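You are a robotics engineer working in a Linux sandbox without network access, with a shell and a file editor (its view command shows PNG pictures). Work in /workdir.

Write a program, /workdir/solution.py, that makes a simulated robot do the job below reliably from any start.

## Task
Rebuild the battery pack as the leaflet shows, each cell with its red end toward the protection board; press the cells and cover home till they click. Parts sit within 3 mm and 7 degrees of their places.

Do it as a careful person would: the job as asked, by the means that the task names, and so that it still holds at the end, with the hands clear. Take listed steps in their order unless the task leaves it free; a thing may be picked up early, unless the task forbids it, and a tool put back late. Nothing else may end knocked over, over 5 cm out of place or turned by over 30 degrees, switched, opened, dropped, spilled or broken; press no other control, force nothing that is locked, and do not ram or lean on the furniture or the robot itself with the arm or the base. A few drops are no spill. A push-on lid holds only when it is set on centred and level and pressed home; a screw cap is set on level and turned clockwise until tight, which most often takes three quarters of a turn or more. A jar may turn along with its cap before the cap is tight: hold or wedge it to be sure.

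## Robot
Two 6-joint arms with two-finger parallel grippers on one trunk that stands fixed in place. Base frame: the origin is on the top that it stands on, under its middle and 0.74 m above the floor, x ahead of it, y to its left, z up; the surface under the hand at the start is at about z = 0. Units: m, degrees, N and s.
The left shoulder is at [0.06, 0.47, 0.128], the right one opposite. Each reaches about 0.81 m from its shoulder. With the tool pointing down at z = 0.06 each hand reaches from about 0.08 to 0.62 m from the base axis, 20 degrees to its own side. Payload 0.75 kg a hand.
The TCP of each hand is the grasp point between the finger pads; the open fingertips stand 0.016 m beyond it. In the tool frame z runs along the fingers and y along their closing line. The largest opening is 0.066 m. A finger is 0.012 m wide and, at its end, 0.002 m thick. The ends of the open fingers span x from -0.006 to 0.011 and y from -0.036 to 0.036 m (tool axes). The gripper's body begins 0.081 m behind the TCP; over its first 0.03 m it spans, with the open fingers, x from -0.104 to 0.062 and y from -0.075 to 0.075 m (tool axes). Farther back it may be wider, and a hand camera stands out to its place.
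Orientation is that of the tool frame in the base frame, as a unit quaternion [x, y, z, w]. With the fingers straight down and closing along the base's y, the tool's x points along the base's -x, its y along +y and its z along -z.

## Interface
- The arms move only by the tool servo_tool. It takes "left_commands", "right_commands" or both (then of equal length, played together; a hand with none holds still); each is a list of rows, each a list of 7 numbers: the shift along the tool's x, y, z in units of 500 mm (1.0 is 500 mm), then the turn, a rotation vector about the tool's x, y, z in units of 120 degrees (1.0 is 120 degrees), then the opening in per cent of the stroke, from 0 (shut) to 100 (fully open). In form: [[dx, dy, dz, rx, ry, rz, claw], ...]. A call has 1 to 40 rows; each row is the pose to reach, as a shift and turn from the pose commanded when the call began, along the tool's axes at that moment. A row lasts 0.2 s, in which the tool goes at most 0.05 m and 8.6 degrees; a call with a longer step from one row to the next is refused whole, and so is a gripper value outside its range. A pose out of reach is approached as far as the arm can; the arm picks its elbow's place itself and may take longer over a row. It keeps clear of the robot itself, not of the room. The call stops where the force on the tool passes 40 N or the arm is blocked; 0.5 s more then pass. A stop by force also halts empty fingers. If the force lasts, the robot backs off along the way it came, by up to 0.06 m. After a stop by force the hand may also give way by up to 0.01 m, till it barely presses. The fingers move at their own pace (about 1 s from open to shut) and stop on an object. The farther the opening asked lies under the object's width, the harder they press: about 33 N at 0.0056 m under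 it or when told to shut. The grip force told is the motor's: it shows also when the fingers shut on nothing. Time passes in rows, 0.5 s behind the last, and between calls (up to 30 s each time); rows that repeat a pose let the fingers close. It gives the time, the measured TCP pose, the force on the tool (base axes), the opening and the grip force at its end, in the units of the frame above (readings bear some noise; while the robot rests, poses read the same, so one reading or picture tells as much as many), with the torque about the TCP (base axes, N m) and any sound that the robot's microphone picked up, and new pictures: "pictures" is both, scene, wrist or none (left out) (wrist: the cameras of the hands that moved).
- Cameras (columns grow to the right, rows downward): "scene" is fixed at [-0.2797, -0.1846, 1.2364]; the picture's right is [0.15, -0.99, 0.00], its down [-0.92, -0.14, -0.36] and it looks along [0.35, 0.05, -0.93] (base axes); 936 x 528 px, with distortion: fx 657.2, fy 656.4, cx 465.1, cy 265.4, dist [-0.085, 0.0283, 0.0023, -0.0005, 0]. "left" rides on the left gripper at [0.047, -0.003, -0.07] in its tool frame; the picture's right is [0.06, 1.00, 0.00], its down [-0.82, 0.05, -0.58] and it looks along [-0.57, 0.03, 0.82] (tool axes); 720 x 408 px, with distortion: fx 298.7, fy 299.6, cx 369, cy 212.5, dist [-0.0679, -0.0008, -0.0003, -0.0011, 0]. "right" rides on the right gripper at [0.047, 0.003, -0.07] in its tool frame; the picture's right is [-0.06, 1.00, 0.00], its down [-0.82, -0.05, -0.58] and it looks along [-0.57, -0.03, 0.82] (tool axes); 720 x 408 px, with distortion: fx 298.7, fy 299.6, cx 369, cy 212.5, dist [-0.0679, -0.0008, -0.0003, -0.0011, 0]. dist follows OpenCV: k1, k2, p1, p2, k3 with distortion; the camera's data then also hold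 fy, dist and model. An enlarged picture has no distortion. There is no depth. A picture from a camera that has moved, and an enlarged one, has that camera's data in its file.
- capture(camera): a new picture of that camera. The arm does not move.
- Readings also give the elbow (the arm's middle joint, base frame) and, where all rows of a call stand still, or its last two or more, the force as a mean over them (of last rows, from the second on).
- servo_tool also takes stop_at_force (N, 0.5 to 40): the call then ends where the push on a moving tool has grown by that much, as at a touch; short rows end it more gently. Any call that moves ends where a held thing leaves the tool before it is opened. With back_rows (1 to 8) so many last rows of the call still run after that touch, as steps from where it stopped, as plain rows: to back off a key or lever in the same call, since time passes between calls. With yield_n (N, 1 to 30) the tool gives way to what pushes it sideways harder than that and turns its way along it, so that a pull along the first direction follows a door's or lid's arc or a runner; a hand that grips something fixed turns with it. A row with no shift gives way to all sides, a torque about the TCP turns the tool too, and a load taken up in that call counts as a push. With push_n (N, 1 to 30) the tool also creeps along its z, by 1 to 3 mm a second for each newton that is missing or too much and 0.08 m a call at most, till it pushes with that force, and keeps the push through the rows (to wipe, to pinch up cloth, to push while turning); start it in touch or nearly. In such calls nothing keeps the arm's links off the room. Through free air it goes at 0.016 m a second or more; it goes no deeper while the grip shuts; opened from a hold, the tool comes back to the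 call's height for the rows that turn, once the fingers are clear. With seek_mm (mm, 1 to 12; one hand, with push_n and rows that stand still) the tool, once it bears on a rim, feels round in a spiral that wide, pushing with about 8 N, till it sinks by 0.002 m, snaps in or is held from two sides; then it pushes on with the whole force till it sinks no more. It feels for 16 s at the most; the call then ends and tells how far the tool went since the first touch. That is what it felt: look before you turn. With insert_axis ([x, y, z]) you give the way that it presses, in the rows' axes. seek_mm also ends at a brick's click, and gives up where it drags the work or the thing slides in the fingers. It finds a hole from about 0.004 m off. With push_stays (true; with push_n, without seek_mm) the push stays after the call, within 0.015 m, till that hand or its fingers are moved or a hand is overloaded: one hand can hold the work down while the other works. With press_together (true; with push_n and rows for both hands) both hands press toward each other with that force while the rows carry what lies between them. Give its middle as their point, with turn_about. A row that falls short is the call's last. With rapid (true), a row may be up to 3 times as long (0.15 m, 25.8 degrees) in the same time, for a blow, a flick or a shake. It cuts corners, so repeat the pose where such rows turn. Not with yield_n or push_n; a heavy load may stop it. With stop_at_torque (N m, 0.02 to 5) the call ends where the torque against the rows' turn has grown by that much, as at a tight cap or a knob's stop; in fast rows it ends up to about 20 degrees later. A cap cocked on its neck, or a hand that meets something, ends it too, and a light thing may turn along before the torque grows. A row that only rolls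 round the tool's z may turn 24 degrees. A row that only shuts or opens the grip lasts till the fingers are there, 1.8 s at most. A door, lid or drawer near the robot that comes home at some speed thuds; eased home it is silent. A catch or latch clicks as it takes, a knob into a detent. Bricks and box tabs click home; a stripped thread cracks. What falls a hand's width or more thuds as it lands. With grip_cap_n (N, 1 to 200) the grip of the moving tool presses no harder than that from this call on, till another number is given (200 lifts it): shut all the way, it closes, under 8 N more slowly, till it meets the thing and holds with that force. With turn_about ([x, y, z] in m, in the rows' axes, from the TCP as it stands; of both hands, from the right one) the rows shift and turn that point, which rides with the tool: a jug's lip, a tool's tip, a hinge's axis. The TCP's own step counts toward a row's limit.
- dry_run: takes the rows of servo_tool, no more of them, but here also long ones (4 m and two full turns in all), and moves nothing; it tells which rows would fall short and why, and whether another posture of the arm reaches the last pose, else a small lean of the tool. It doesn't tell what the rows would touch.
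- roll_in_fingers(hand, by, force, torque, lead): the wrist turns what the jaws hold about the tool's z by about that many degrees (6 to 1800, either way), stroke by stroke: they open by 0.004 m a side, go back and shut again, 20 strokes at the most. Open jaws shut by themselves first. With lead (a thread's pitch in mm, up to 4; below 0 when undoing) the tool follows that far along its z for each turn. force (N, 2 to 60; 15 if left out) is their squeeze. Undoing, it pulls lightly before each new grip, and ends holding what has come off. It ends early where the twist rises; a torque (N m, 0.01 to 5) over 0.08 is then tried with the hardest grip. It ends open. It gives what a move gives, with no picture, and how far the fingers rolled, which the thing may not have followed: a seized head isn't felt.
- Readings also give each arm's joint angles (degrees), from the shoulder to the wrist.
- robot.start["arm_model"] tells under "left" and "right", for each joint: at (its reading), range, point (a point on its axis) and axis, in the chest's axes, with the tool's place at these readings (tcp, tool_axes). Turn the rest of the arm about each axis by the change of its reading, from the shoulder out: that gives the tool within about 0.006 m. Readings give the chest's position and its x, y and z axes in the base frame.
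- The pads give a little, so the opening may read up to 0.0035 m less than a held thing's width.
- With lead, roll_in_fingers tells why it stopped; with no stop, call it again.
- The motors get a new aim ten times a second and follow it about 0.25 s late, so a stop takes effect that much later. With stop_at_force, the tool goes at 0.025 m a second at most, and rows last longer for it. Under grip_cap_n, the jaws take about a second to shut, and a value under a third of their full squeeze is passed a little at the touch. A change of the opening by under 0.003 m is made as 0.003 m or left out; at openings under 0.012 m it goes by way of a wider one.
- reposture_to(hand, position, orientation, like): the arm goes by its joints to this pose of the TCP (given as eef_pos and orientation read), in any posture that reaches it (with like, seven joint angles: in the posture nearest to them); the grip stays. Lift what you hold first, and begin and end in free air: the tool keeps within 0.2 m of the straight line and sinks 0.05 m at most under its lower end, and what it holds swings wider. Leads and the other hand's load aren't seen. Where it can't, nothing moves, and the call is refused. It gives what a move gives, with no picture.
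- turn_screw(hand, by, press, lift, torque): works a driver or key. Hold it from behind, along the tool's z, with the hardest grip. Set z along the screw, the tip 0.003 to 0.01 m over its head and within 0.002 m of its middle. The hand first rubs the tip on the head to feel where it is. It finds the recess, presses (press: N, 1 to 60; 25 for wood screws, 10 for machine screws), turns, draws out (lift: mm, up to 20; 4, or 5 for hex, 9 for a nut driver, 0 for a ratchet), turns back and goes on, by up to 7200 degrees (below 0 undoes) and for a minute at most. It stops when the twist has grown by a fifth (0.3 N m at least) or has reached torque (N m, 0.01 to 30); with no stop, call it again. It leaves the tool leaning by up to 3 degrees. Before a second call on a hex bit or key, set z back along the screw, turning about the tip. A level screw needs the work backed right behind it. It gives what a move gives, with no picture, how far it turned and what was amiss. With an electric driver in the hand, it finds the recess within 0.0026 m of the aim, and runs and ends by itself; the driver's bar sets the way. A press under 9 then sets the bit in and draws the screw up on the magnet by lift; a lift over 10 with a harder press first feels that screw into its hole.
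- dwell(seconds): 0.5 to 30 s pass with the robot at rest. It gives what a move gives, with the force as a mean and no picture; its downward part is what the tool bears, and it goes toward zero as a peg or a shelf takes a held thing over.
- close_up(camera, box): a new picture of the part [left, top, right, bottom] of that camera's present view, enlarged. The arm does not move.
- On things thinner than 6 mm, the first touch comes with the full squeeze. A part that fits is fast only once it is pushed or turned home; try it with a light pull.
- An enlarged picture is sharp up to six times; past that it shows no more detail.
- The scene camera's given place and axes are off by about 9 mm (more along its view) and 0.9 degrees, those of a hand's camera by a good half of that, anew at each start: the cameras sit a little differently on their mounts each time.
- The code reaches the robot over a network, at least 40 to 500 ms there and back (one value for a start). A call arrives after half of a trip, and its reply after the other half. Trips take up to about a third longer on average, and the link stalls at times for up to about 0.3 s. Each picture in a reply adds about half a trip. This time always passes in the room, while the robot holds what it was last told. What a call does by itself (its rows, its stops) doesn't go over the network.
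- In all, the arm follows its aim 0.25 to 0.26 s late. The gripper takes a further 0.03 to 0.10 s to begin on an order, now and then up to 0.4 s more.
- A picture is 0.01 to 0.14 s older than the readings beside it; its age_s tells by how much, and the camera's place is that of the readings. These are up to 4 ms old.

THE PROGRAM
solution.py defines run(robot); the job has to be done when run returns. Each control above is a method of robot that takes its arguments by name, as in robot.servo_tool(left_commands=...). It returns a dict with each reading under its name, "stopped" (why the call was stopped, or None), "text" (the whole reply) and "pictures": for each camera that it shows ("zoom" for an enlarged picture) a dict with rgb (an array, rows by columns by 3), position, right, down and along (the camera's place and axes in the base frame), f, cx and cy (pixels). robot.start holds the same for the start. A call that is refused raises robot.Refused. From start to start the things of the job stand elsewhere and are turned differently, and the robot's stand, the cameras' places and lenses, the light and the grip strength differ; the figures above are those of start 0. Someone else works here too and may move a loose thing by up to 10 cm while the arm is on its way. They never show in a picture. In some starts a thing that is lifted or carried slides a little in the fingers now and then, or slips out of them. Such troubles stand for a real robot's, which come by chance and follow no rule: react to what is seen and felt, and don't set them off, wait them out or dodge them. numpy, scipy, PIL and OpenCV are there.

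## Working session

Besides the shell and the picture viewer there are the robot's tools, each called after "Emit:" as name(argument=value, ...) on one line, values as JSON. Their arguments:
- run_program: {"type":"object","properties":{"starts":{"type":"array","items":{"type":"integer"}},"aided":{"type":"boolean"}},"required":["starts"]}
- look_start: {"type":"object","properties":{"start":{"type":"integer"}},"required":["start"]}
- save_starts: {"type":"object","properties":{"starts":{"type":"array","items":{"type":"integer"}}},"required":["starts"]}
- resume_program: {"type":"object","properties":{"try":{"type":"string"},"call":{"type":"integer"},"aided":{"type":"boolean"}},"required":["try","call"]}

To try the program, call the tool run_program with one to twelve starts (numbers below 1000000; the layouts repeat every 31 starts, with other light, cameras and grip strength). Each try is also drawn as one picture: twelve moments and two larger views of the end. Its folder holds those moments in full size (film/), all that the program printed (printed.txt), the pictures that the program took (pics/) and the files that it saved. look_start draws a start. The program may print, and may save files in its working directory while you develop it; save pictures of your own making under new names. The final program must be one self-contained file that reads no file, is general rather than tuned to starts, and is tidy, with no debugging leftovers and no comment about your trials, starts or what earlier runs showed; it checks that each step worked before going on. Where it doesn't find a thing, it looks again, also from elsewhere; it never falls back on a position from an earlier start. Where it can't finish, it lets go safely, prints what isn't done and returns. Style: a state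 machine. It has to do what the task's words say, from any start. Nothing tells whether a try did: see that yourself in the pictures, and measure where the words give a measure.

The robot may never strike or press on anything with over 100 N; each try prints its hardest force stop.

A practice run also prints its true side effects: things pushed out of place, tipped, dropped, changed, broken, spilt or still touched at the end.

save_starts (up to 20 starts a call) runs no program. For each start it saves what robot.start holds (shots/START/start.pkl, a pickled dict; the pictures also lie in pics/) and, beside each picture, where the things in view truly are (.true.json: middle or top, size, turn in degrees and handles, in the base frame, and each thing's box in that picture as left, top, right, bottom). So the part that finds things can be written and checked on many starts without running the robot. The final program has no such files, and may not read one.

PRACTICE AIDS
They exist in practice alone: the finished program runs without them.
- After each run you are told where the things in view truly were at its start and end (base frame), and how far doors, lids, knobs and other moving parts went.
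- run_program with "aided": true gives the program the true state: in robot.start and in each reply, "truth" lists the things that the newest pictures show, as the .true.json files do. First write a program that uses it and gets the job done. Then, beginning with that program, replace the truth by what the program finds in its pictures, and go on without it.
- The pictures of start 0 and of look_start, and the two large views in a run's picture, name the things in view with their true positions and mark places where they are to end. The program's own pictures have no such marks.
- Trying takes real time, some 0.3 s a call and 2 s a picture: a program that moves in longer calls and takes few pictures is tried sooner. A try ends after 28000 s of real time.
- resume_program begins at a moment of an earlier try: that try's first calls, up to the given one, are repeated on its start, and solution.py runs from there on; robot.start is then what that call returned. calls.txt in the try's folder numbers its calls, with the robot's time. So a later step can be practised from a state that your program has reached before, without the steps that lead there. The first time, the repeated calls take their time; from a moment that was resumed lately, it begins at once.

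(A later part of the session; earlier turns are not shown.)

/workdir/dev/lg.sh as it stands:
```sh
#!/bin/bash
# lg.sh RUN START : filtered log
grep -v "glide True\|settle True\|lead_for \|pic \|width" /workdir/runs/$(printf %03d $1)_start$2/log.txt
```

```bash
cd /workdir; grep -v "pic \|lead_for" runs/024_start700045/log.txt | cut -c1-300 | sed -n '1,150p' | grep -v "fit_fingertips"
```

```text
> begin call 0
      glide True (264.6 -478.9 236.9|t1) [-2.4  1.1  2.9] [3.6 2.2 2.6]
      glide True (404.7 479.6 229.2|t1) [-2.3 -0.4 -4.8] [-5.9 -0.7 -3.1]
   find_shell (323.9 -106.2 3.3|y-89.6 p-0.0 r-0.1) 0.60/773(e0.52/308) 0.40/785(e0.17/312) 0.34/807(e0.07/314)
> survey call 3
   find_fixture (2.0 148.9 -0.0|y0.1 p0.0 r-0.0) 0.62/278(e0.75/131)
   find_fixture (-374.4 102.2 -0.0|y0.1 p0.0 r0.0) 0.42/233(e0.70/89)
   find_shell (-2.3 -1.9 1.8|y0.2 p-0.1 r-0.0) 0.62/844(e0.54/344) 0.40/859(e0.15/344) 0.31/887(e0.08/347)
   loose ce(-138.0 -91.3 14.0|y115.8 p0.1 r0.0) ce(180.7 -68.2 14.1|y-57.1 p0.1 r-0.0) ce(52.6 -202.5 9.0|y-30.0 p0.0 r-0.0) ce(-230.3 -21.6 9.1|y-90.1 p0.1 r0.0) ce(-63.9 -107.5 14.1|y36.0 p0.0 r0.0) ce(-170.4 103.1 14.1|y26.7 p-0.0 r0.0) co(20.2 88.3 4.5|y0.7 p-0.3 r-0.4)
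> calibrate call 5
   fit_shell [  4.5   6.2 -10.4  -1.8  -2.   -2.5] 0.96/554(e0.80/104)
   fit_shell [ 0.2 -2.7  0.4 -0.2 -0.5  0.2] 0.88/590(e0.75/130)
   fit_shell [ 2.1  0.5  1.4  0.4  0.4 -0.4] 0.96/752(e0.82/132)
   fit_shell [-2.3  3.  -0.7  0.1 -0.4 -0.1] 0.94/522(e0.70/108)
   fit_shell [-11.9   9.9   0.3   4.5   4.8  -0.1] 0.91/514(e0.74/154)
   x [-8.  -6.   0.6 -0.1 -0.  -0.5  0.4 -1.  -0.4  0.9 -0.8 -2.2 -0.9  1.8  3.2  0.1  1.5  0.3  0.   0.   0.   0.   0.   0.   0.   0.   0.   0.   0.   0. ] res 14.96
> calibrate call 21
   fit_shell [ 3.4  5.  -1.4  0.7 -0.3 -2.2] 0.94/491(e0.74/89)
   fit_shell [-0.1 -0.9 -0.3  0.8 -0.2  0.2] 0.90/442(e0.73/112)
   fit_shell [ 0.2  0.3  1.   0.7 -0.5 -0.4] 0.84/374(e0.52/96)
   fit_shell [ 1.   0.9 -0.1 -0.5 -0.2  0.3] 0.94/525(e0.77/111)
   fit_shell [ 1.2 -0.5  0.2 -0.3  0.2 -0. ] 0.89/509(e0.83/183)
   x [-11.5  -8.    0.6  -0.1  -0.    0.2   0.1  -1.   -0.3   0.9  -0.9  -2.   -0.8   1.8   3.    0.1   1.5   0.3  -0.5   0.1  -0.3   1.    0.5   0.9  -4.6   1.    7.   -0.8   0.4   0.2] res 14.56
> search call 40
   loose ce(-138.0 -91.3 14.0|y115.8 p0.1 r0.0) ce(180.7 -68.2 14.1|y-57.1 p0.1 r-0.0) ce(52.6 -202.5 9.0|y-30.0 p0.0 r-0.0) ce(-230.3 -21.6 9.1|y-90.1 p0.1 r0.0) ce(-63.9 -107.5 14.1|y36.0 p0.0 r0.0) ce(-170.4 103.1 14.1|y26.7 p-0.0 r0.0) co(20.2 88.3 4.5|y0.7 p-0.3 r-0.4) pr(237.1 -134.0 -0.6|y-77
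> choose call 68
   plan protection board right 0.03 (237.1 -134.0 -0.6|y-77.5 p0.5 r-0.0) (237.1 -134.0 8.4|t0) try 1 twist 0
> approach call 68
   refine_part (233.4 -133.5 0.0|y-75.5 p-0.9 r0.9) 1.00/338(e1.00/117)
   plan right 0.36 (233.3 -133.6 9.0|t1)
> grasp call 73
      glide True (234.4 -133.5 30.3|t1) [1.3 0.5 1.3] [ 1.8 -0.6  2.2]
      settle True [-0.1  0.2 -1. ] 0.53
      glide True (233.9 -132.6 8.6|t1) [ 0.6  1.  -0.4] [1.  1.9 2.6]
      settle True [ 0.6  1.  -0.4] 0.35
      grip True 0 7.80 (233.8 -132.6 8.2|t1)
      glide True (234.7 -135.5 53.7|t1) [ 0.8 -2.9  0.5] [ 0.   1.2 -3.4]
   width 7.80 held (2.2 -0.0 24.2|y179.9 p0.2 r0.2)
> carry call 80
   refine_held (1.9 -2.4 28.3|y179.3 p-1.7 r-1.1) 0.85/169(e0.80/82)
   fit_shell [-1.1 -0.2  0.7  0.4 -0.6 -0. ] 0.32/582(e0.13/245)
   fit_shell [-5.3 -1.1 -1.2  0.9 -0.2 -0.1] 0.74/462(e0.84/199)
   fit_shell [-5.3 -1.1 -1.2  0.9 -0.2 -0.1] 0.74/462(e0.84/199)
   RECENTRED (-5.2 -0.7 -1.5|y-0.1 p0.2 r0.9)
> lay call 83
      glide True (107.4 0.9 40.1|t3) [ 0.8  0.9 -0. ] [ 4.4  3.9 -2.2]
      settle True [ 0.3  0.4 -0.1] 0.23
      glide True (106.7 -1.0 37.5|t3) [ 0.1 -1.1  0.4] [ 0.6 -0.5  1.9]
      settle False [ 1.2  0.2 -0.2] 0.37
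      glide True (106.4 1.1 29.6|t3) [-0.3  0.9  3.5] [-0.7 -0.3  6.9]
      grip True 16.00 15.90 (107.2 0.7 29.6|t3)
      glide True (108.0 0.0 55.8|t2) [ 0.7 -0.7 -3.8] [-0.1  0.6 -3.7]
> check call 93
   fit_shell [ 2.7  0.6 -1.9  0.4  0.1  0.2] 0.95/763(e0.89/331)
   find_seated True protection board (104.7 -0.6 17.9|y-89.9 p-0.2 r0.3) 0.85/509(e0.92/167)
> choose call 98
   plan cell 1 of the far row right 0.69 (-63.9 -107.5 14.1|y36.0 p0.0 r0.0) (-63.9 -107.5 7.1|t0) try 1 twist 0
> approach call 98
   refine_part (-57.4 -106.5 14.1|y36.4 p0.4 r0.0) 0.87/258(e0.66/79)
   plan right 1.23 (-57.4 -106.4 7.1|t0)
> grasp call 101
      glide True (-59.7 -105.7 27.9|t0) [-2.3  0.8  0.8] [0.5 1.7 2.2]
      settle True [ 0.4 -0.3 -0.5] 0.30
      glide True (-57.7 -103.8 13.6|t1) [-0.4  2.6  6.5] [1.  1.8 7.8]
      grip True 25.00 25.30 (-57.7 -103.8 13.6|t1)
      glide True (-55.9 -105.1 35.9|t1) [ 1.8 -1.2 -7.7] [ 0.2  0.2 -3.1]
   width 25.10 held None
> choose call 111
   plan cell 1 of the far row right 0.70 (-57.4 -106.5 14.1|y36.4 p0.4 r0.0) (-57.4 -106.4 7.1|t0) try 2 twist 0
> approach call 111
   refine_part (-64.9 -107.0 14.1|y36.4 p-3.7 r-0.0) 0.82/232(e0.97/71)
   plan right 1.19 (-64.5 -106.7 7.1|t4)
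> grasp call 115
      glide True (-64.3 -106.6 28.9|t4) [1.4 1.  1.9] [-2.2 -6.5  0.6]
      settle True [ 0.3 -0.3 -0.7] 0.21
      glide True (-67.4 -106.6 14.3|t4) [-2.9  0.1  7.2] [-0.7 -2.2 11.1]
      grip True 25.00 24.40 (-67.4 -106.6 14.2|t4)
      glide True (-65.6 -107.6 32.7|t5) [  1.8  -1.  -11.5] [-0.1  0.3 -4.1]
   width 25.10 held None
> choose call 120
   plan cell 2 of the far row right 0.85 (52.6 -202.5 9.0|y-30.0 p0.0 r-0.0) (52.2 -203.2 2.0|t6) try 1 twist 0
> approach call 120
   refine_part (52.3 -199.3 9.1|y-30.8 p-0.4 r-0.0) 0.98/254(e0.97/78)
   plan right 1.13 (51.9 -199.9 2.1|t6)
> grasp call 123
      glide True (55.1 -198.4 23.3|t6) [ 2.  -0.3  1.2] [0.4 0.5 2.4]
      settle True [-0.6 -0.1  0.2] 0.46
      glide True (50.2 -198.0 8.1|t6) [-1.7  1.8  6. ] [-0.3 -3.7 18.8]
      settle False [-1.7  1.8  6. ] 0.48
      glide True (50.0 -198.3 8.5|t6) [-0.2 -0.3 -5.7] [ 0.8  2.  -3.4]
      grip True 0 17.00 (49.6 -198.4 9.0|t6)
      glide True (53.4 -199.6 51.2|t6) [ 3.9 -1.2 -2.8] [ 1.3  0.  -3.9]
   width 17.00 held (5.8 0.0 15.8|y0.1 p-0.6 r0.0)
> carry call 129
   refine_held (4.6 -2.6 17.7|y-0.2 p-1.0 r0.0) 0.93/206(e1.00/81)
   fit_shell [ 0.8  0.4 -0.3  0.  -0.1 -0.1] 0.26/350(e0.66/56)
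   fit_shell [ 0.8  4.5 -0.1 -0.2  0.  -0.1] 1.00/292(e0.98/46)
   RECENTRED (0.8 4.4 -0.0|y-0.1 p-0.0 r-0.2)
> lay call 132
      glide True (-12.3 14.0 45.4|t9) [-0.   1.4 -2.9] [ 4.5  8.8 -1.5]
      settle True [-0.2  0.2  0.4] 0.34
      glide True (-11.9 11.1 43.2|t9) [ 0.4 -1.4  4.3] [0.  1.  1.7]
      settle True [ 0.1  0.7 -0.2] 0.27
      glide True (-16.3 13.3 33.0|t1) [-0.7  0.8  4.4] [3.8 6.2 2.5]
      grip True 25.00 24.80 (-16.2 13.8 33.1|t1)
      glide True (-13.8 11.1 56.0|t1) [ 2.4 -2.8 -7. ] [-0.1  0.  -2.6]
> press call 141
      settle True [ 0.2 -0.8  0.7] 0.31
   ! call 146 right None ['heard: snap'] [-4.9 -1.7 10.3]
      glide True (-12.7 13.6 42.5|t0) [ 0.2 -1.5  5. ] [-4.9 -1.7 10.3]
   ! call 149 right stopped in row 3 (right hand): the held thing left the tool; the commanded pose is now the measured one ['stopped in row 3 (right hand): the held thing left the tool; the commanded pose is now the measured one'] [-1.7 -1.3 -2.9]
      glide False (-12.7 14.3 46.8|t0) [  1.4   1.  -15.3] [-1.7 -1.3 -2.9]
> check call 149
   fit_shell [ 2.  -0.7 -1.2  0.   0.1  0.2] 0.25/585(e0.61/109)
   fit_shell [ 2.1 -4.8 -1.3  0.4  0.2  0.2] 0.97/416(e0.87/95)
   RECENTRED (2.0 -4.6 -1.4|y0.2 p-0.2 r0.4)
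   find_seated True cell 2 of the far row (-13.0 15.2 27.1|y0.0 p0.9 r0.4) 0.94/299(e0.79/84)
> choose call 153
   plan cell 1 of the far row right 0.92 (-64.9 -107.0 14.1|y36.4 p-3.7 r0.0) (-64.8 -107.9 7.2|t7) try 3 twist 0
> approach call 153
   refine_part (-68.0 -107.0 14.1|y36.1 p-2.2 r-0.0) 0.85/225(e0.67/72)
   plan right 1.84 (-68.8 -107.6 8.2|t10)
> grasp call 157
      glide True (-67.1 -106.2 26.7|t10) [-1.1 -0.7 -1.2] [ 2.6  6.9 -1.3]
      settle True [-0.3  0.7 -0.5] 0.21
      glide True (-67.5 -104.8 17.6|t11) [1.3 2.8 9.4] [-0.1 -3.6 11.7]
      grip True 25.00 24.40 (-67.5 -104.9 17.6|t11)
      glide True (-67.9 -108.9 35.2|t10) [ -0.4  -4.1 -12.4] [ 1.4  0.3 -3.5]
   width 25.10 held None
> choose call 162
   plan cell 1 of the far row right 0.59 (-68.0 -107.0 14.1|y36.1 p-2.2 r0.0) (-67.4 -106.6 7.1|t6) try 4 twist 0
> approach call 162
   refine_part (-60.2 -105.5 14.1|y36.2 p0.3 r-0.0) 0.90/248(e0.74/82)
   plan right 1.63 (-59.1 -105.5 8.2|t10)
> grasp call 166
      glide True (-63.5 -106.3 29.0|t10) [-0.8 -0.8  1.1] [-2.9 -6.   1.1]
      settle True [-0.5 -0.5 -0.4] 0.50
      glide True (-61.5 -105.3 16.0|t10) [-2.4  0.2  7.8] [-0.5  2.3 12.6]
      grip True 25.00 24.20 (-61.6 -105.3 15.9|t10)
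      glide True (-58.6 -105.2 34.9|t11) [  3.    0.1 -11.1] [ 0.6  1.5 -3.5]
```

```bash
cd /workdir; dev/lg.sh 24 91 | sed -n '/> choose/,$p' | cut -c1-200 | head -130
```

```text
> choose call 41
   plan protection board right 24.09 (185.4 -132.3 -0.0|y97.5 p0.1 r0.0) (185.4 -132.3 9.0|t36) try 1 twist 0
> approach call 41
   refine_part (181.1 -133.0 2.2|y99.5 p8.5 r-1.1) 0.92/339(e0.80/122)
   plan right 50.28 (181.1 -134.3 11.1|t39)
> grasp call 47
      settle False [ 0.8 -0.3 -1. ] 0.26
      grip True 0 7.90 (182.2 -135.5 9.8|t40)
> carry call 54
> recover call 54
      grip True 16.00 15.80 (168.8 39.5 12.0|t48)
> survey call 60
   find_shell (-0.2 -0.2 0.4|y-0.0 p0.0 r-0.3) 0.85/728(e0.87/267) 0.44/740(e0.07/271) 0.39/750(e0.05/271)
   loose ce(-181.0 0.5 14.1|y-180.0 p-0.0 r0.0) ce(-50.4 -81.8 14.1|y-179.9 p-0.0 r0.0) ce(150.5 -81.8 14.1|y179.9 p-0.1 r0.0) ce(-150.7 -81.5 14.1|y-0.1 p-0.0 r-0.0) ce(-190.1 108.8 14.1|y-0.8 p-0.0 
> search call 63
   loose ce(-181.0 0.5 14.1|y-180.0 p-0.0 r0.0) ce(-50.4 -81.8 14.1|y-179.9 p-0.0 r0.0) ce(150.5 -81.8 14.1|y179.9 p-0.1 r0.0) ce(-150.7 -81.5 14.1|y-0.1 p-0.0 r-0.0) ce(-190.1 108.8 14.1|y-0.8 p-0.0 
> choose call 63
   plan protection board left 0.46 (167.9 41.4 5.0|y43.0 p-0.0 r-0.0) (167.9 41.4 14.0|t4) try 2 twist 0
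> approach call 63
   refine_part (167.8 42.1 5.0|y44.5 p-0.0 r-0.3) 0.95/346(e0.86/127)
   plan left 0.54 (167.7 42.1 14.0|t4)
> grasp call 67
      settle False [-1.  -1.5 -1.5] 0.54
      grip True 0 7.90 (166.9 40.5 12.6|t3)
> carry call 74
   refine_held (1.7 0.2 26.4|y-180.0 p2.1 r-0.3) 0.94/132(e0.91/64)
   fit_shell [ 0.2 -0.4 -0.3  0.4  0.1  0.2] 0.75/545(e0.88/219)
> lay call 78
      settle False [1.2 0.4 0.5] 0.50
      grip True 16.00 15.80 (104.9 1.3 28.5|t2)
> check call 88
   fit_shell [-0.1  0.6 -0.8  0.1 -0.   0.1] 0.96/821(e0.92/360)
   find_seated True protection board (104.6 -0.1 17.3|y-89.9 p0.1 r0.9) 0.98/376(e0.97/116)
> choose call 92
   plan cell 2 of the far row left 0.69 (-190.1 108.8 14.1|y-0.8 p-0.0 r-0.0) (-190.1 108.8 7.1|t0) try 1 twist 0
> approach call 92
   refine_part (-188.3 109.8 14.1|y-1.1 p1.6 r-0.0) 0.84/242(e0.85/73)
   plan left 0.84 (-188.1 109.8 7.1|t2)
> grasp call 95
      settle False [ 0.2  0.6 -1.4] 0.33
      grip True 0 17.20 (-188.4 109.3 6.4|t1)
> carry call 106
   refine_held (3.3 0.0 8.7|y179.8 p-0.2 r0.0) 0.90/160(e0.82/72)
   fit_shell [-0.5 -0.2  0.4  0.1  0.2 -0.2] 0.91/536(e0.73/134)
> lay call 109
      grip True 25.00 25.10 (-12.2 14.3 23.2|t0)
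> press call 115
   ! call 120 left None ['heard: snap'] [-0.2 -1.6  6.8]
> choose call 123
   plan cell 3 of the far row left 0.69 (-181.0 0.5 14.1|y-180.0 p-0.0 r0.0) (-180.9 0.5 7.1|t0) try 1 twist 0
> approach call 123
   refine_part (-180.4 -0.1 14.9|y-179.8 p-0.2 r-0.0) 0.88/245(e0.65/77)
   plan left 0.76 (-180.4 -0.1 7.9|t0)
> grasp call 127
      grip True 0 17.20 (-180.5 -0.2 7.3|t1)
> carry call 134
   refine_held (3.3 -0.0 8.5|y-179.8 p-0.3 r-0.0) 0.95/160(e1.00/72)
   fit_shell [ 0.4  0.1  0.2  0.1  0.1 -0.1] 0.91/332(e0.74/104)
> lay call 138
      grip True 25.00 25.10 (-81.5 15.2 22.3|t0)
> press call 148
   ! call 154 left None ['heard: snap'] [ 0.6 -3.  15.3]
> choose call 157
   plan cell 1 of the far row right 5.09 (150.5 -81.8 14.1|y179.9 p-0.1 r0.0) (150.5 -83.4 10.4|t24) try 1 twist 0
> approach call 157
   refine_part (149.5 -82.4 14.1|y-179.6 p-0.5 r-0.0) 0.83/238(e0.67/76)
   plan right 5.42 (149.6 -84.0 10.4|t24)
> grasp call 162
      settle False [-0.1  2.9  0.4] 0.56
      grip True 0 17.20 (149.6 -85.0 10.6|t24)
> carry call 170
   refine_held (3.5 0.0 11.5|y-0.0 p-1.1 r0.0) 0.75/183(e0.82/80) 0.75/182(e0.80/80) 0.71/192(e0.66/76) 0.76/183(e0.81/80)
   fit_shell [-0.5  0.  -0.2  0.3  0.1 -0. ] 0.76/533(e0.52/225)
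   fit_shell [-0.5  0.  -0.2  0.4  0.1 -0. ] 0.77/421(e0.52/176)
   fit_shell [-0.5  0.  -0.2  0.4  0.1 -0. ] 0.77/421(e0.52/176)
> lay call 174
      settle False [-0.1  0.7 -1.6] 0.34
      settle False [-0.1 -0.9 -0.3] 0.18
      grip True 25.00 25.10 (55.8 15.0 22.8|t6)
> press call 186
   ! call 194 right None ['heard: snap'] [ 0.1 -4.6 12.4]
> choose call 197
   plan cell 1 of the near row left 1.10 (-150.7 -81.5 14.1|y-0.1 p-0.0 r-0.0) (-150.7 -82.2 7.1|t6) try 1 twist 0
> approach call 197
   refine_part (-148.2 -82.2 14.1|y0.7 p2.6 r-0.0) 0.80/230(e0.87/71)
   plan left 1.37 (-147.9 -82.9 7.1|t7)
> grasp call 202
      grip True 0 17.20 (-147.5 -83.2 6.6|t6)
> carry call 206
   refine_held (4.5 0.1 7.8|y-180.0 p2.5 r0.0) 0.89/164(e0.91/76)
   fit_shell [ 0.1 -0.1  0.2  0.1  0.1 -0.1] 0.92/520(e0.67/95)
> lay call 209
      settle False [ 0.7 -0.5 -0. ] 0.55
      grip True 25.00 25.10 (58.4 -16.0 21.5|t6)
> press call 215
   ! call 224 left None ['heard: snap'] [-0.6 -3.7 11.4]
> choose call 227
   plan cell 2 of the near row left 1.50 (-50.4 -81.8 14.1|y-179.9 p-0.0 r0.0) (-50.4 -83.0 8.2|t12) try 1 twist 0
> approach call 227
   refine_part (-51.1 -82.4 14.1|y179.2 p2.4 r0.0) 0.92/235(e0.90/72)
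   plan left 1.86 (-50.5 -83.6 8.3|t13)
> grasp call 231
      grip True 0 17.20 (-50.1 -83.6 8.4|t13)
   ! call 239 left stopped in row 6 (left hand): the held thing left the tool; the commanded pose is now the measured one ['stopped in row 6 (left hand): the held thing left the tool; the commanded po
      glide False (-52.9 -85.2 48.9|t13) [-2.9 -1.6 -4.5] [ 0.7 -1.2  0.4]
> carry call 239
> recover call 239
      grip True 25.00 25.10 (-52.8 -85.1 48.9|t13)
> survey call 241
   find_shell (-0.7 -0.3 1.6|y0.0 p-0.2 r-0.1) 0.82/871(e0.84/302) 0.41/888(e0.06/308) 0.34/837(e0.05/294)
   loose ce(-53.6 -81.9 14.1|y-179.9 p-0.0 r0.0) ce(5.0 -187.2 9.1|y-151.9 p-0.0 r0.0) co(19.8 88.3 4.6|y0.2 p-0.4 r-0.1)
> search call 243
   loose ce(-53.6 -81.9 14.1|y-179.9 p-0.0 r0.0) ce(5.0 -187.2 9.1|y-151.9 p-0.0 r0.0) co(19.8 88.3 4.6|y0.2 p-0.4 r-0.1)
> choose call 243
   plan cell 2 of the near row left 1.50 (-53.6 -81.9 14.1|y-179.9 p-0.0 r0.0) (-53.6 -83.1 8.2|t12) try 2 twist 0
> approach call 243
   refine_part (-54.7 -82.0 14.1|y179.1 p2.8 r0.0) 0.86/235(e0.88/73)
   plan left 1.81 (-54.2 -83.3 8.3|t13)
> grasp call 247
      grip True 0 17.20 (-54.2 -83.9 8.1|t13)
> carry call 252
   refine_held (3.7 0.2 10.1|y179.3 p-4.1 r0.1) 0.89/158(e0.91/67)
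   fit_shell [ 0.5 -0.2  0.3  0.2  0.1  0.1] 0.87/597(e0.72/183)
> lay call 256
      settle False [0.9 0.9 0. ] 0.21
      grip True 25.00 25.10 (-11.3 -15.3 25.1|t4)
> press call 266
   ! call 272 left None ['heard: snap'] [ 2.6 -4.   7.5]
> choose call 275
   plan cell 3 of the near row left 29.31 (5.0 -187.2 9.1|y-151.9 p-0.0 r0.0) (5.0 -187.2 9.1|t48) try 1 twist 0
```

```bash
cd /workdir; wc -l src/*; cat src/00_head* src/10_geom* src/15_shapes*
```

```text
    7 src/00_head.py
  150 src/10_geom.py
   85 src/15_shapes.py
  247 src/20_vision.py
   74 src/30_kin.py
  209 src/40_arm.py
  310 src/50_plan.py
  114 src/60_sight.py
  476 src/70_job.py
 1672 total
from itertools import chain, product

import cv2
import numpy as np
from scipy import ndimage
from scipy.optimize import least_squares, linear_sum_assignment
from scipy.spatial.transform import Rotation
# ---------------------------------------------------------------- poses (millimetres, 4 x 4)

EX, EY, EZ = np.eye(3)
DEGREES = np.array([1] * 3 + [np.pi / 180] * 3)  # turns a shift and a turn in degrees into a step


def unit(v):
    return np.asarray(v, float) / (np.linalg.norm(v) + 1e-12)


def rot(vector):
    """Rotation matrix of a rotation vector in radians."""
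    return cv2.Rodrigues(np.asarray(vector, float).reshape(3, 1))[0]


def turn(axis, degrees):
    return rot(unit(axis) * np.radians(degrees))


def rotvec(matrix):
    return Rotation.from_matrix(matrix).as_rotvec()


def pose(place=(0, 0, 0), axes=None):
    T = np.eye(4)
    T[:3, 3] = place
    if axes is not None:
        T[:3, :3] = axes
    return T


def inv(T):
    return pose(-T[:3, :3].T @ T[:3, 3], T[:3, :3].T)


def move(T, points):
    return np.asarray(points, float) @ T[:3, :3].T + T[:3, 3]


def step(six):
    """Pose of a shift (mm) and a rotation vector (radians)."""
    return pose(six[:3], rot(six[3:]))


def unstep(T):
    return np.r_[T[:3, 3], rotvec(T[:3, :3])]


def gap(A, B):
    """Distance in mm and angle in degrees between two poses."""
    d = unstep(inv(A) @ B)
    return np.linalg.norm(d[:3]), np.degrees(np.linalg.norm(d[3:]))


def blend(A, B, share):
    axes = A[:3, :3] @ rot(share * rotvec(A[:3, :3].T @ B[:3, :3]))
    return pose(A[:3, 3] + share * (B[:3, 3] - A[:3, 3]), axes)


def raised(T, height):
    return pose((0, 0, height)) @ T


def heading(direction):
    return np.degrees(np.arctan2(direction[1], direction[0]))


def flattened(T):
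    """What a pose has of a shift and a turn on the table."""
    return pose((*T[:2, 3], 0), turn(EZ, heading(T[:3, 0])))


def squared(matrix):
    u, _, v = np.linalg.svd(matrix)
    return u @ v


class Solid:
    """A convex body made of rings of corners. 'tint' names the colour measure that is higher inside its outline."""

    def __init__(self, rings, tint=None, only_top=False, hollow=False):
        self.rings = rings = np.array(rings, float)
        self.tint, self.only_top, self.hollow = tint, only_top, hollow
        self.corners = rings.reshape(-1, 3)
        self.middle = self.corners.mean(0)
        along = np.roll(rings[:-1], -1, 1) - rings[:-1]
        cap = np.cross(along[0, 0], along[0, 1])
        normals = np.vstack([cap, *np.cross(along, rings[1:] - rings[:-1]), cap])
        normals /= np.linalg.norm(normals, axis=1, keepdims=True)
        anchors = np.vstack([rings[0, 0], *rings[:-1], rings[-1, 0]])
        normals *= np.sign(((anchors - self.middle) * normals).sum(1))[:, None]
        self.normals, self.offsets = normals, (normals * anchors).sum(1)

    def at(self, T):
        return Solid(move(T, self.rings), self.tint, self.only_top, self.hollow)

    def all_edges(self):
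        """Pairs of corner numbers: those round each ring, then those from ring to ring."""
        number = np.arange(len(self.corners)).reshape(self.rings.shape[:2])
        return np.vstack([np.c_[number.ravel(), np.roll(number, -1, 1).ravel()],
                          np.c_[number[:-1].ravel(), number[1:].ravel()]])

    def edges(self, eye):
        """The edges that make the outline seen from a point."""
        front = self.normals @ eye > self.offsets
        sides = front[1:-1].reshape(len(self.rings) - 1, -1)
        bands = np.vstack([np.full_like(sides[0], front[0]), sides, np.full_like(sides[0], front[-1])])
        round_about, lengthwise = bands[1:] != bands[:-1], sides != np.roll(sides, 1, 1)
        if self.only_top:
            round_about[:-1], round_about[-1], lengthwise[:] = False, front[-1], False
        return self.all_edges()[np.r_[round_about.ravel(), lengthwise.ravel()]]

    def hides(self, eye, points, margin=0.0):
        """Whether the lines of sight from the eye to the points pass through the body."""
        room = self.offsets + margin - self.normals @ eye
        rate = (points - eye) @ self.normals.T
        rate[np.abs(rate) < 1e-9] = 1e-9
        cut = room / rate
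        enter = np.where(rate < 0, cut, 0.0).max(1)
        leave = np.where(rate > 0, cut, 1.0).min(1)
        return (enter < leave) & (enter < 0.995)

    def depth(self, points):
        """How far outside (above zero) or inside (below zero) the points lie."""
        return (points @ self.normals.T - self.offsets).max(-1)


def rectangle(x, y, z):
    return [(x[0], y[0], z), (x[1], y[0], z), (x[1], y[1], z), (x[0], y[1], z)]


def block(x, y, z, tint=None, only_top=False, hollow=False):
    return Solid([rectangle(x, y, height) for height in z], tint, only_top, hollow)


def span(middle, size):
    return middle - size / 2, middle + size / 2


def rod(profile, tint=None, sides=36):
    """A turned body along x, from pairs of x and radius."""
    a = np.linspace(0, 2 * np.pi, sides, endpoint=False)
    return Solid([np.c_[np.full(sides, x), r * np.cos(a), r * np.sin(a)] for x, r in profile], tint)


def post(x, y, z, radius, tint=None, only_top=False, sides=20):
    """A cylinder along z."""
    a = np.linspace(0, 2 * np.pi, sides, endpoint=False)
    return Solid([np.c_[x + radius * np.cos(a), y + radius * np.sin(a), np.full(sides, end)] for end in z],
                 tint, only_top)


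# ---------------------------------------------------------------- the shapes of things
# The work frame is the shell's: x toward the protection board's pegs, y toward the leaflet, z up from the table.

SIDES = (-1, 1)
SLOT_X = (56.0, -13.0, -82.0)
ROW_Y = 15.0
CRADLES = ((-150, -82), (-50, -82), (50, -82), (150, -82), (-180, 0), (-180, 75))

CELL = [rod([(-32.5, 8.25), (-31.5, 9.25), (20.5, 9.25)], "green"), rod([(20.5, 9.25), (31.5, 9.25), (32.5, 8.25)], "red")]
PCB = [block((-21.95, 21.95), (-8.92, 8.92), (0, 1.6), "green"),
       Solid([rectangle((-x, x), (-y, y), z) for x, y, z in ((11.07, 4.48, 1.6), (11.07, 4.48, 18.85), (10.2, 3.6, 19.75))],
             "cream"),
       *[post(side * 17.5, 0, (1.6, 1.7), 2.36, "red", True) for side in SIDES]]
COVER = [Solid([rectangle((-x, x), (-y, y), z) for x, y, z in ((121, 28.9, 0), (121, 28.9, 16.5), (120.5, 27.4, 18))],
               "dark"),
         block((-70.8, 40.6), (-19.3, 19.3), (18, 18.1), "light", True)]

BOARD_TOP = 5.0
KIT_BOARD = block((-220, 220), (-120, 120), (-20, BOARD_TOP), "beige", True)
JIG = [block((-136, 136), (-41.8, 41.8), (5, 14.1), "grey", True),
       block((-121.2, 121.2), (-28.7, 28.7), (14.1, 19.1), "dark", hollow=True),
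       *[block(sorted((a * 121, a * 132.2)), span(b * 14.1, 15.8), (14.1, 17.7), "red") for a in SIDES for b in SIDES]]
MARKS = [block(span(x + 13.1, 9.5), span(side * ROW_Y, 9.5), (16.8, 16.9), "red", True)
         for x in SLOT_X for side in SIDES]
CONTACTS = [block(span(x + 34.6, 3.3), span(side * ROW_Y, 13.4), (16.9, 31), "red") for x in SLOT_X for side in SIDES]
SHELL = JIG + MARKS + CONTACTS
UPRIGHTS = [*CONTACTS, block((-118.2, -115), (-22, 22), (17, 32)),
            *[block(span(x + side * 23, 7), y, (17, 28.5)) for x in SLOT_X for side in SIDES
              for y in ((-28, -24.3), (-5.7, 5.7), (24.3, 28))]]
GROUND = [block((-900, 900), (-900, 900), (-50, 0)), KIT_BOARD, JIG[0], block((-133, 133), (-29, 29), (5, 19.1)),
          block(span(185, 12), span(10, 26), (0, 11)),
          *[block(span(x + a * 24, 6), span(y + b * 8.7, 4), (0, 9.5)) for x, y in CRADLES for a in SIDES for b in SIDES]]

LEAFLET = [Solid([rectangle((-211, 211), (y, 193), z) for y, z in ((0, 0), (150, 265))])]
LEAFLET_ZONE = [Solid([rectangle((-320, 320), (y, 350), z) for y, z in ((135, 0), (285, 265))])]  # till it is found
LEAFLET_FACE = [Solid([rectangle((-211, 211), (y, y + 2), z) for y, z in ((2, 2), (151, 263.5))], "light")]
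TRAY = [block((-133.5, 133.5), (-93.5, 93.5), (0, 40), "bluish"), block((-125, 105), (-80, 85), (40, 55))]

# In the robot's base frame: the camera mast with its foot, and the feet of both arms.
ROBOT = [post(0, 0, (0, 45), 52), post(0, 0, (45, 900), 35),
         *[post(60, side * 470, (0, top), radius) for side in SIDES for top, radius in ((70, 105), (220, 65))]]

# In the tool's frame.
TIP = np.array([3.0, 0.0, 16.0])  # midway between the fingertips
STROKE = 66.0
DOWN = np.diag([-1.0, 1.0, -1.0])


def finger_ring(side, opening, up):
    """The four corners of a finger at some height over its tip."""
    back, front, inner, outer = [np.interp(up, (0, 30, 78), sizes) for sizes in (
        (-5, -15.7, -36), (5, 10.87, 25), (-0.05, 2.97, 1), (1.5, 15.34, 48))]
    inner, outer = side * (opening / 2 + inner), side * (opening / 2 + outer)
    return TIP + [(back, inner, -up), (front, inner, -up), (front, outer, -up), (back, outer, -up)]


def fingers(opening):
    """The ends of both fingers, then their roots, which only hide things."""
    ends = [Solid([finger_ring(side, opening, up) for up in (0, 30)], "dark") for side in SIDES]
    roots = [Solid([finger_ring(side, opening, 32) + (0, 0, 6), finger_ring(side, opening, 78)]) for side in SIDES]
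    return ends + roots


def hand_points(opening):
    """Points on the skin of the fingers, the camera, the gripper and the wrist, from the fingertips up."""
    rings = np.array([finger_ring(side, opening, up) for up in (0, 4, 8, 13, 19, 26, 35, 48, 62) for side in SIDES])
    middles = (rings + np.roll(rings, 1, 1))[6:] / 2
    rail = product((-36, 0, 32), (-75, -50, 50, 75), (-81, -111))
    bracket = product((-104, -70), (-24, 0, 24), (-81, -135))
    camera = product((30, 64), (-24, 24), (-55, -111))
    return np.vstack([*rings, *middles, *rail, *bracket, *camera, post(0, 0, (-230, -160), 50, sides=8).corners])


def fingertip_points(*openings):
    """Points over the ends of the fingers at some openings, with a margin to their sides."""
    across = [side * opening / 2 for side in SIDES for opening in openings]
    return TIP + list(product(np.linspace(-7, 7, 4), across, [0]))


def hand(tip, yaw, pitch=0.0, lean=0.0):
    """The tool's pose with the fingertips at a place: pitched about their closing line, leaning across it."""
    axes = turn(EZ, yaw) @ turn(EX, lean) @ turn(EY, pitch) @ DOWN
    return pose(np.array(tip, float) - axes @ TIP, axes)
```

```bash
cd /workdir; cat src/30_kin* src/40_arm*
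```

```text
# ---------------------------------------------------------------- arm kinematics

MOVING = [0, 1, 3, 4, 5, 6]
WAIST_LIMIT = 76.4  # beyond it the arm would meet the robot's body
ELBOW_LIMIT = 18.0  # below it the arm is stretched
MARGINS = np.array([0.7, 3, 4, 5, 2.5, 4])  # degrees that each joint is to keep from its ends


def spin(axis, angles):
    """Rotation matrices about one axis, for any array of angles in radians."""
    cross = np.cross(np.eye(3), axis)
    angles = np.asarray(angles)[..., None, None]
    return np.eye(3) + np.sin(angles) * cross + (1 - np.cos(angles)) * (cross @ cross)


def apply(matrices, vectors):
    return np.einsum("...ij,...j->...i", matrices, vectors)


def angle_about(axis, u, v):
    return np.arctan2(np.cross(u, v) @ axis, (u * v).sum(-1) - (u @ axis) * (v @ axis))


class Chain:
    """The six joints of an arm, as the robot's model tells them. Angles in degrees, places in the base frame."""

    def __init__(self, model, start):
        chest = pose(np.array(start["chest position"]) * 1000, squared(np.array(start["chest axes"], float).T))
        self.zero = np.array(model["at"], float)[MOVING]
        self.limits = np.array(model["range"], float)[MOVING]
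        self.limits[0], self.limits[2, 0] = (-WAIST_LIMIT, WAIST_LIMIT), ELBOW_LIMIT
        self.points = move(chest, np.array(model["point"])[MOVING] * 1000)
        self.axes = np.array([chest[:3, :3] @ unit(model["axis"][k]) for k in MOVING])
        self.tool = chest @ pose(np.array(model["tcp"]) * 1000, squared(np.array(model["tool_axes"], float).T))

    def at(self, q):
        """The tool's poses for any array of joint angles."""
        angles = np.radians(q - self.zero)
        T = np.tile(self.tool, angles.shape[:-1] + (1, 1))
        for k in reversed(range(6)):
            T[..., :3, 3] -= self.points[k]
            T[..., :3, :] = spin(self.axes[k], angles[..., k]) @ T[..., :3, :]
            T[..., :3, 3] += self.points[k]
        return T

    def jacobian(self, q):
        """The tool's shift (mm) and turn (radians) per degree of each joint."""
        here, *there = self.at(q + np.vstack([np.zeros(6), 0.1 * np.eye(6)]))
        return 10 * np.array([np.r_[T[:3, 3] - here[:3, 3], rotvec(T[:3, :3] @ here[:3, :3].T)] for T in there]).T

    def solve(self, T):
        """Joint angles for any array of tool poses, whatever their limits; not a number where out of reach."""
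        a, (_, shoulder, elbow, _, wrist, _) = self.axes, self.points
        whole = T @ inv(self.tool)
        aim = apply(whole[..., :3, :3], wrist) + whole[..., :3, 3] - shoulder
        upper, lower = elbow - shoulder, wrist - elbow
        waist = angle_about(a[0], upper + lower, aim)
        aim = apply(spin(a[0], -waist), aim)
        cosine = ((aim ** 2).sum(-1) - upper @ upper - lower @ lower) / (2 * np.sqrt((upper @ upper) * (lower @ lower)))
        bent = angle_about(a[2], upper, lower)
        bend = np.sign(bent) * np.arccos(np.where(np.abs(cosine) < 1, cosine, np.nan)) - bent
        lift = angle_about(a[1], upper + apply(spin(a[2], bend), lower), aim)
        rest = spin(a[2], -bend) @ spin(a[1], -lift) @ spin(a[0], -waist) @ whole[..., :3, :3]
        pointing, cocked = apply(rest, a[5]), angle_about(a[4], a[3], a[5])
        pitch = np.sign(cocked) * np.arccos(np.clip(pointing @ a[3], -1, 1)) - cocked
        twist = angle_about(a[3], apply(spin(a[4], pitch), a[5]), pointing)
        roll = angle_about(a[5], a[4], apply(spin(a[4], -pitch) @ spin(a[3], -twist) @ rest, a[4]))
        q = self.zero + np.degrees(np.stack([waist, lift, bend, twist, pitch, roll], -1))
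        return (q + 180) % 360 - 180

    def room(self, q):
        """How many margins are left to the nearest joint's end; below zero also where out of reach."""
        left = np.minimum(q - self.limits[:, 0], self.limits[:, 1] - q)
        return np.nan_to_num((left / MARGINS).min(-1), nan=-90.0)


# ---------------------------------------------------------------- moving an arm with soft, sticky joints

ROW_UNITS = np.array([1 / 500] * 3 + [np.degrees(1) / 120] * 3)
PLAY = np.array([0.23, 0.62, 0.24, 0.12, 0.1, 0.25])  # degrees by which friction keeps each joint behind its aim
STIFFNESS = np.array([43, 350, 340, 12, 40, 12])  # N m a radian
BEARING = 11.0  # newtons upward, more than friction makes: the tool bears on something


class Arm:
    """One arm. 'q' holds the joints' readings and 'aim' the angles commanded; true poses are in the work frame."""

    def __init__(self, robot, side):
        self.robot, self.side = robot, side
        self.sign = 1 if side == "right" else -1
        self.chain = Chain(robot.start["arm_model"][side], robot.start)
        self.base, self.offsets = np.eye(4), np.zeros(6)
        self.read(robot.start)
        self.told_mount = self.mount = inv(self.chain.at(self.q)) @ View.of(robot.start["pictures"][side]).told
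        self.aim, self.way, self.play = self.chain.zero.copy(), np.zeros(6), PLAY.copy()
        self.opening = STROKE
        self.clicked = self.parked = False

    def read(self, reply):
        """Takes the readings in; the TCP's place refines the rounded angles."""
        rounded = np.array(reply[f"{self.side}_joint angles"], float)[MOVING]
        J = self.chain.jacobian(rounded)[:3]
        miss = np.array(reply[f"{self.side}_eef_pos"]) * 1000 - self.chain.at(rounded)[:3, 3]
        self.q = rounded + J.T @ np.linalg.solve(J @ J.T + 3 * np.eye(3), miss)
        self.width = reply[f"{self.side}_gripper_width"] * 1000
        self.bearing = reply[f"{self.side}_ft_force"][2] > BEARING

    def tool(self, q=None):
        return self.base @ self.chain.at((self.q if q is None else q) + self.offsets)

    def camera(self):
        return self.tool() @ self.mount

    def solve(self, T):
        return self.chain.solve(inv(self.base) @ T) - self.offsets

    def rows(self, aims):
        here = inv(self.chain.at(self.aim))
        steps = np.array([unstep(here @ T) for T in self.chain.at(aims)])
        for last, this in zip(steps[:, 3:], steps[1:, 3:]):
            if (this - last) @ unit(this) > np.pi:  # a turn goes on past half a circle
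                this -= 2 * np.pi * unit(this)
        return {f"{self.side}_commands": [[*map(float, six * ROW_UNITS), 100 * self.opening / STROKE] for six in steps]}

    def reaches(self, path):
        """Whether the robot would let the arm take a path of joint angles."""
        aims = path[np.linspace(0, len(path) - 1, min(len(path), 40)).astype(int)] + self.aim - self.q
        return "short" not in self.robot.dry_run(**self.rows(aims))["text"]

    def send(self, aims):
        """Plays one row for each set of angles; tells whether all of them were played."""
        reply = self.robot.servo_tool(**self.rows(np.array(aims)))
        self.read(reply)
        self.clicked |= "snap" in reply["text"] or "click" in reply["text"]
        whole = not reply["stopped"] and "short" not in reply["text"]
        self.aim, self.way = (np.array(aims[-1]), self.way) if whole else (self.q, np.zeros(6))
        return whole

    def follow(self, path):
        """Leads the readings along a path of joint angles, crossing each joint's play wherever it turns back."""
        if not np.isfinite(path).all():
            return False
        lead, last, aims = self.aim - self.q, self.q, []
        for q in path:
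            way = np.where(np.abs(q - last) > 0.06, np.sign(q - last), 0)
            lead = lead + np.where(way != 0, way - self.way, 0) * self.play
            self.way, last = np.where(way != 0, way, self.way), np.where(way != 0, q, last)
            aims.append(np.clip(last + lead, *self.chain.limits.T))
        aims.append(aims[-1])
        return all(self.send(part) for part in np.array_split(aims, -(-len(aims) // 20)))

    def nudge(self, q):
        """A small step, from which the arm learns the play of the joints that turn back."""
        before, lead, way = self.q, self.aim - self.q, self.way
        whole = self.follow([q])
        turned = (self.way * way < 0) & whole
        felt = 0.47 * self.way * (self.aim - self.q - lead)
        felt = np.where(np.abs(self.q - before) > 0.12, felt, np.maximum(1.15 * felt, self.play))
        self.play = np.where(turned, np.clip(0.7 * self.play + 0.3 * felt, 0.5 * PLAY, 1.8 * PLAY), self.play)

    def correction(self, miss, care):
        """The step of waist, shoulder and elbow that promises the least miss; a joint that turns back is less sure."""
        J = care[:, None] * (self.base[:3, :3] @ self.chain.jacobian(self.q)[:3])
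        best = (np.sum((care * miss) ** 2), np.zeros(6))
        for joints in ([0], [1], [2], [0, 1], [0, 2], [1, 2], [0, 1, 2]):
            change = np.zeros(6)
            change[joints] = np.linalg.lstsq(J[:, joints], care * miss, rcond=None)[0]
            scatter = np.where(change != 0, 0.055 + 0.2 * self.play * (change * self.way < 0), 0)
            cost = np.sum((care * miss - J @ change) ** 2) + np.sum((J * scatter) ** 2)
            if cost < best[0] and np.abs(change[joints]).min() > 0.06:
                best = (cost, change)
        return best[1]

    def settle(self, T, across=0.8, height=1.2, angle=1.2, tries=6):
        """Corrects what friction and sag have left of the way to a nearby pose; tells whether it got there."""
        care = across / np.array([across, across, height])
        for attempt in range(tries + 1):
            miss, turned = move(T, TIP) - move(self.tool(), TIP), gap(self.tool(), T)[1]
            if np.linalg.norm(care * miss) < across and turned < angle:
                return True
            change = self.solve(T) - self.q if turned > angle else self.correction(miss, care)
            if attempt == tries or self.bearing or not 0 < np.abs(change).max() < 8:
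                return False
            self.nudge(self.q + change)

    def above(self, T):
        """How far the fingertips have stayed above those of a pose."""
        return (move(self.tool(), TIP) - move(T, TIP))[2]

    def lead_for(self, load):
        """The lead of each joint, in degrees, that makes the tool press down with a force."""
        J = self.chain.jacobian(self.q)
        return -load * J[2] * np.degrees(1) ** 2 / 1000 / STIFFNESS

    def push(self, forces, jammed):
        """Presses down with one force after the other, up to the first after a click, but only lightly while the
        fingertips stay above the height 'jammed'. Gives the height that they came down to."""
        touch, start = self.aim, self.tool()
        for force in forces:
            last = self.clicked
            sunk = self.solve(raised(start, (self.tool() - start)[2, 3])) - self.solve(start)
            whole = self.send(np.linspace(self.aim, touch + sunk + self.lead_for(force), 3)[[1, 2, 2]])
            if last or not whole or (force > 20 and move(self.tool(), TIP)[2] > jammed):
                break
        lowest = move(self.tool(), TIP)[2]
        self.send(np.linspace(self.aim, touch, 4)[1:])
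        return lowest

    def line(self, *poses, pace=8.0):
        """Joint angles along the straight ways through some poses."""
        steps = []
        for here, there in zip((self.tool(), *poses), poses):
            distance, angle = gap(here, there)
            count = int(max(distance / pace, angle / 4)) + 1
            steps += [blend(here, there, share) for share in np.linspace(0, 1, count + 1)[1:]]
        return self.solve(np.array(steps))

    def glide(self, *poses, pace=8.0):
        return self.follow(self.line(*poses, pace=pace))

    def sweep(self, path):
        """Follows a long path in steps that fit a row, starting and ending gently."""
        poses = self.tool(path)
        gaps = np.array([gap(A, B) for A, B in zip(poses, poses[1:])])
        marks = np.r_[0, np.cumsum((gaps / (28, 6)).max(1) + 1e-6)]
        count = int(marks[-1]) + 1
        stops = np.r_[0.4, np.arange(1, count), count - 0.35, count - 0.1, count] * marks[-1] / count
        return self.follow(np.stack([np.interp(stops, marks, joint) for joint in path.T], 1))

    def grip(self, opening):
        self.opening = opening
        return self.send([self.aim] * 2)

    def look(self, points=None):
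        """A picture of the hand's camera, enlarged to some points of the work frame if given."""
        return close_up(self.robot, self.side, None if points is None else move(inv(self.camera()), points))

    def blinds(self):
        """The fingers in the camera's frame."""
        return [solid.at(inv(self.mount)) for solid in fingers(self.width)]


class Calibration:
    """Works out where the base stands, and each arm's joint offsets and camera mount, from what the hands see."""

    DOUBT = np.r_[15, 15, 0.5, 0.05, 0.05, 1.5, np.tile([2.0] * 6 + [5.0] * 3 + [0.5] * 3, 2)]
    FLOOR = np.diag((np.array([0.35] * 3 + [0.12] * 3) * DEGREES) ** 2)

    def __init__(self, arms, base):
        self.arms, self.base = arms, base
        self.sights, self.tips = [], {}
        self.x = np.zeros(len(self.DOUBT))
        self.adopt(self.x)

    def adopt(self, x):
        for arm, own in zip(self.arms, x[6:].reshape(2, 12)):
            arm.base = self.base @ step(x[:6] * DEGREES)
            arm.offsets, arm.mount = own[:6], arm.told_mount @ step(own[6:] * DEGREES)

    def rebase(self, T):
        self.base = T @ self.base
        self.adopt(self.x)

    def add(self, arm, fit):
        spread = np.linalg.inv(fit.firmness + 1e-4 * np.eye(6)) + self.FLOOR
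        self.sights.append((arm, arm.q, inv(fit.T @ fit.hinge), fit.hinge, np.linalg.inv(np.linalg.cholesky(spread))))
        self.solve()

    def add_tip(self, arm, fit):
        if fit.good(self.tips[arm].support if arm in self.tips else 0.6):
            self.tips[arm] = fit
            self.solve()

    def misses(self, x):
        self.adopt(x)
        sights = [weight @ unstep(seen @ inv(arm.tool(q) @ arm.mount) @ hinge) for arm, q, seen, hinge, weight in self.sights]
        tips = [(move(inv(arm.mount), TIP) - move(fit.T, TIP)) / 0.15 for arm, fit in self.tips.items()]
        return np.concatenate([x / self.DOUBT, *sights, *tips])

    def solve(self):
        self.x = least_squares(self.misses, self.x, loss="soft_l1", f_scale=2.0, x_scale=self.DOUBT, max_nfev=15,
                               ftol=1e-4).x
        self.adopt(self.x)
```

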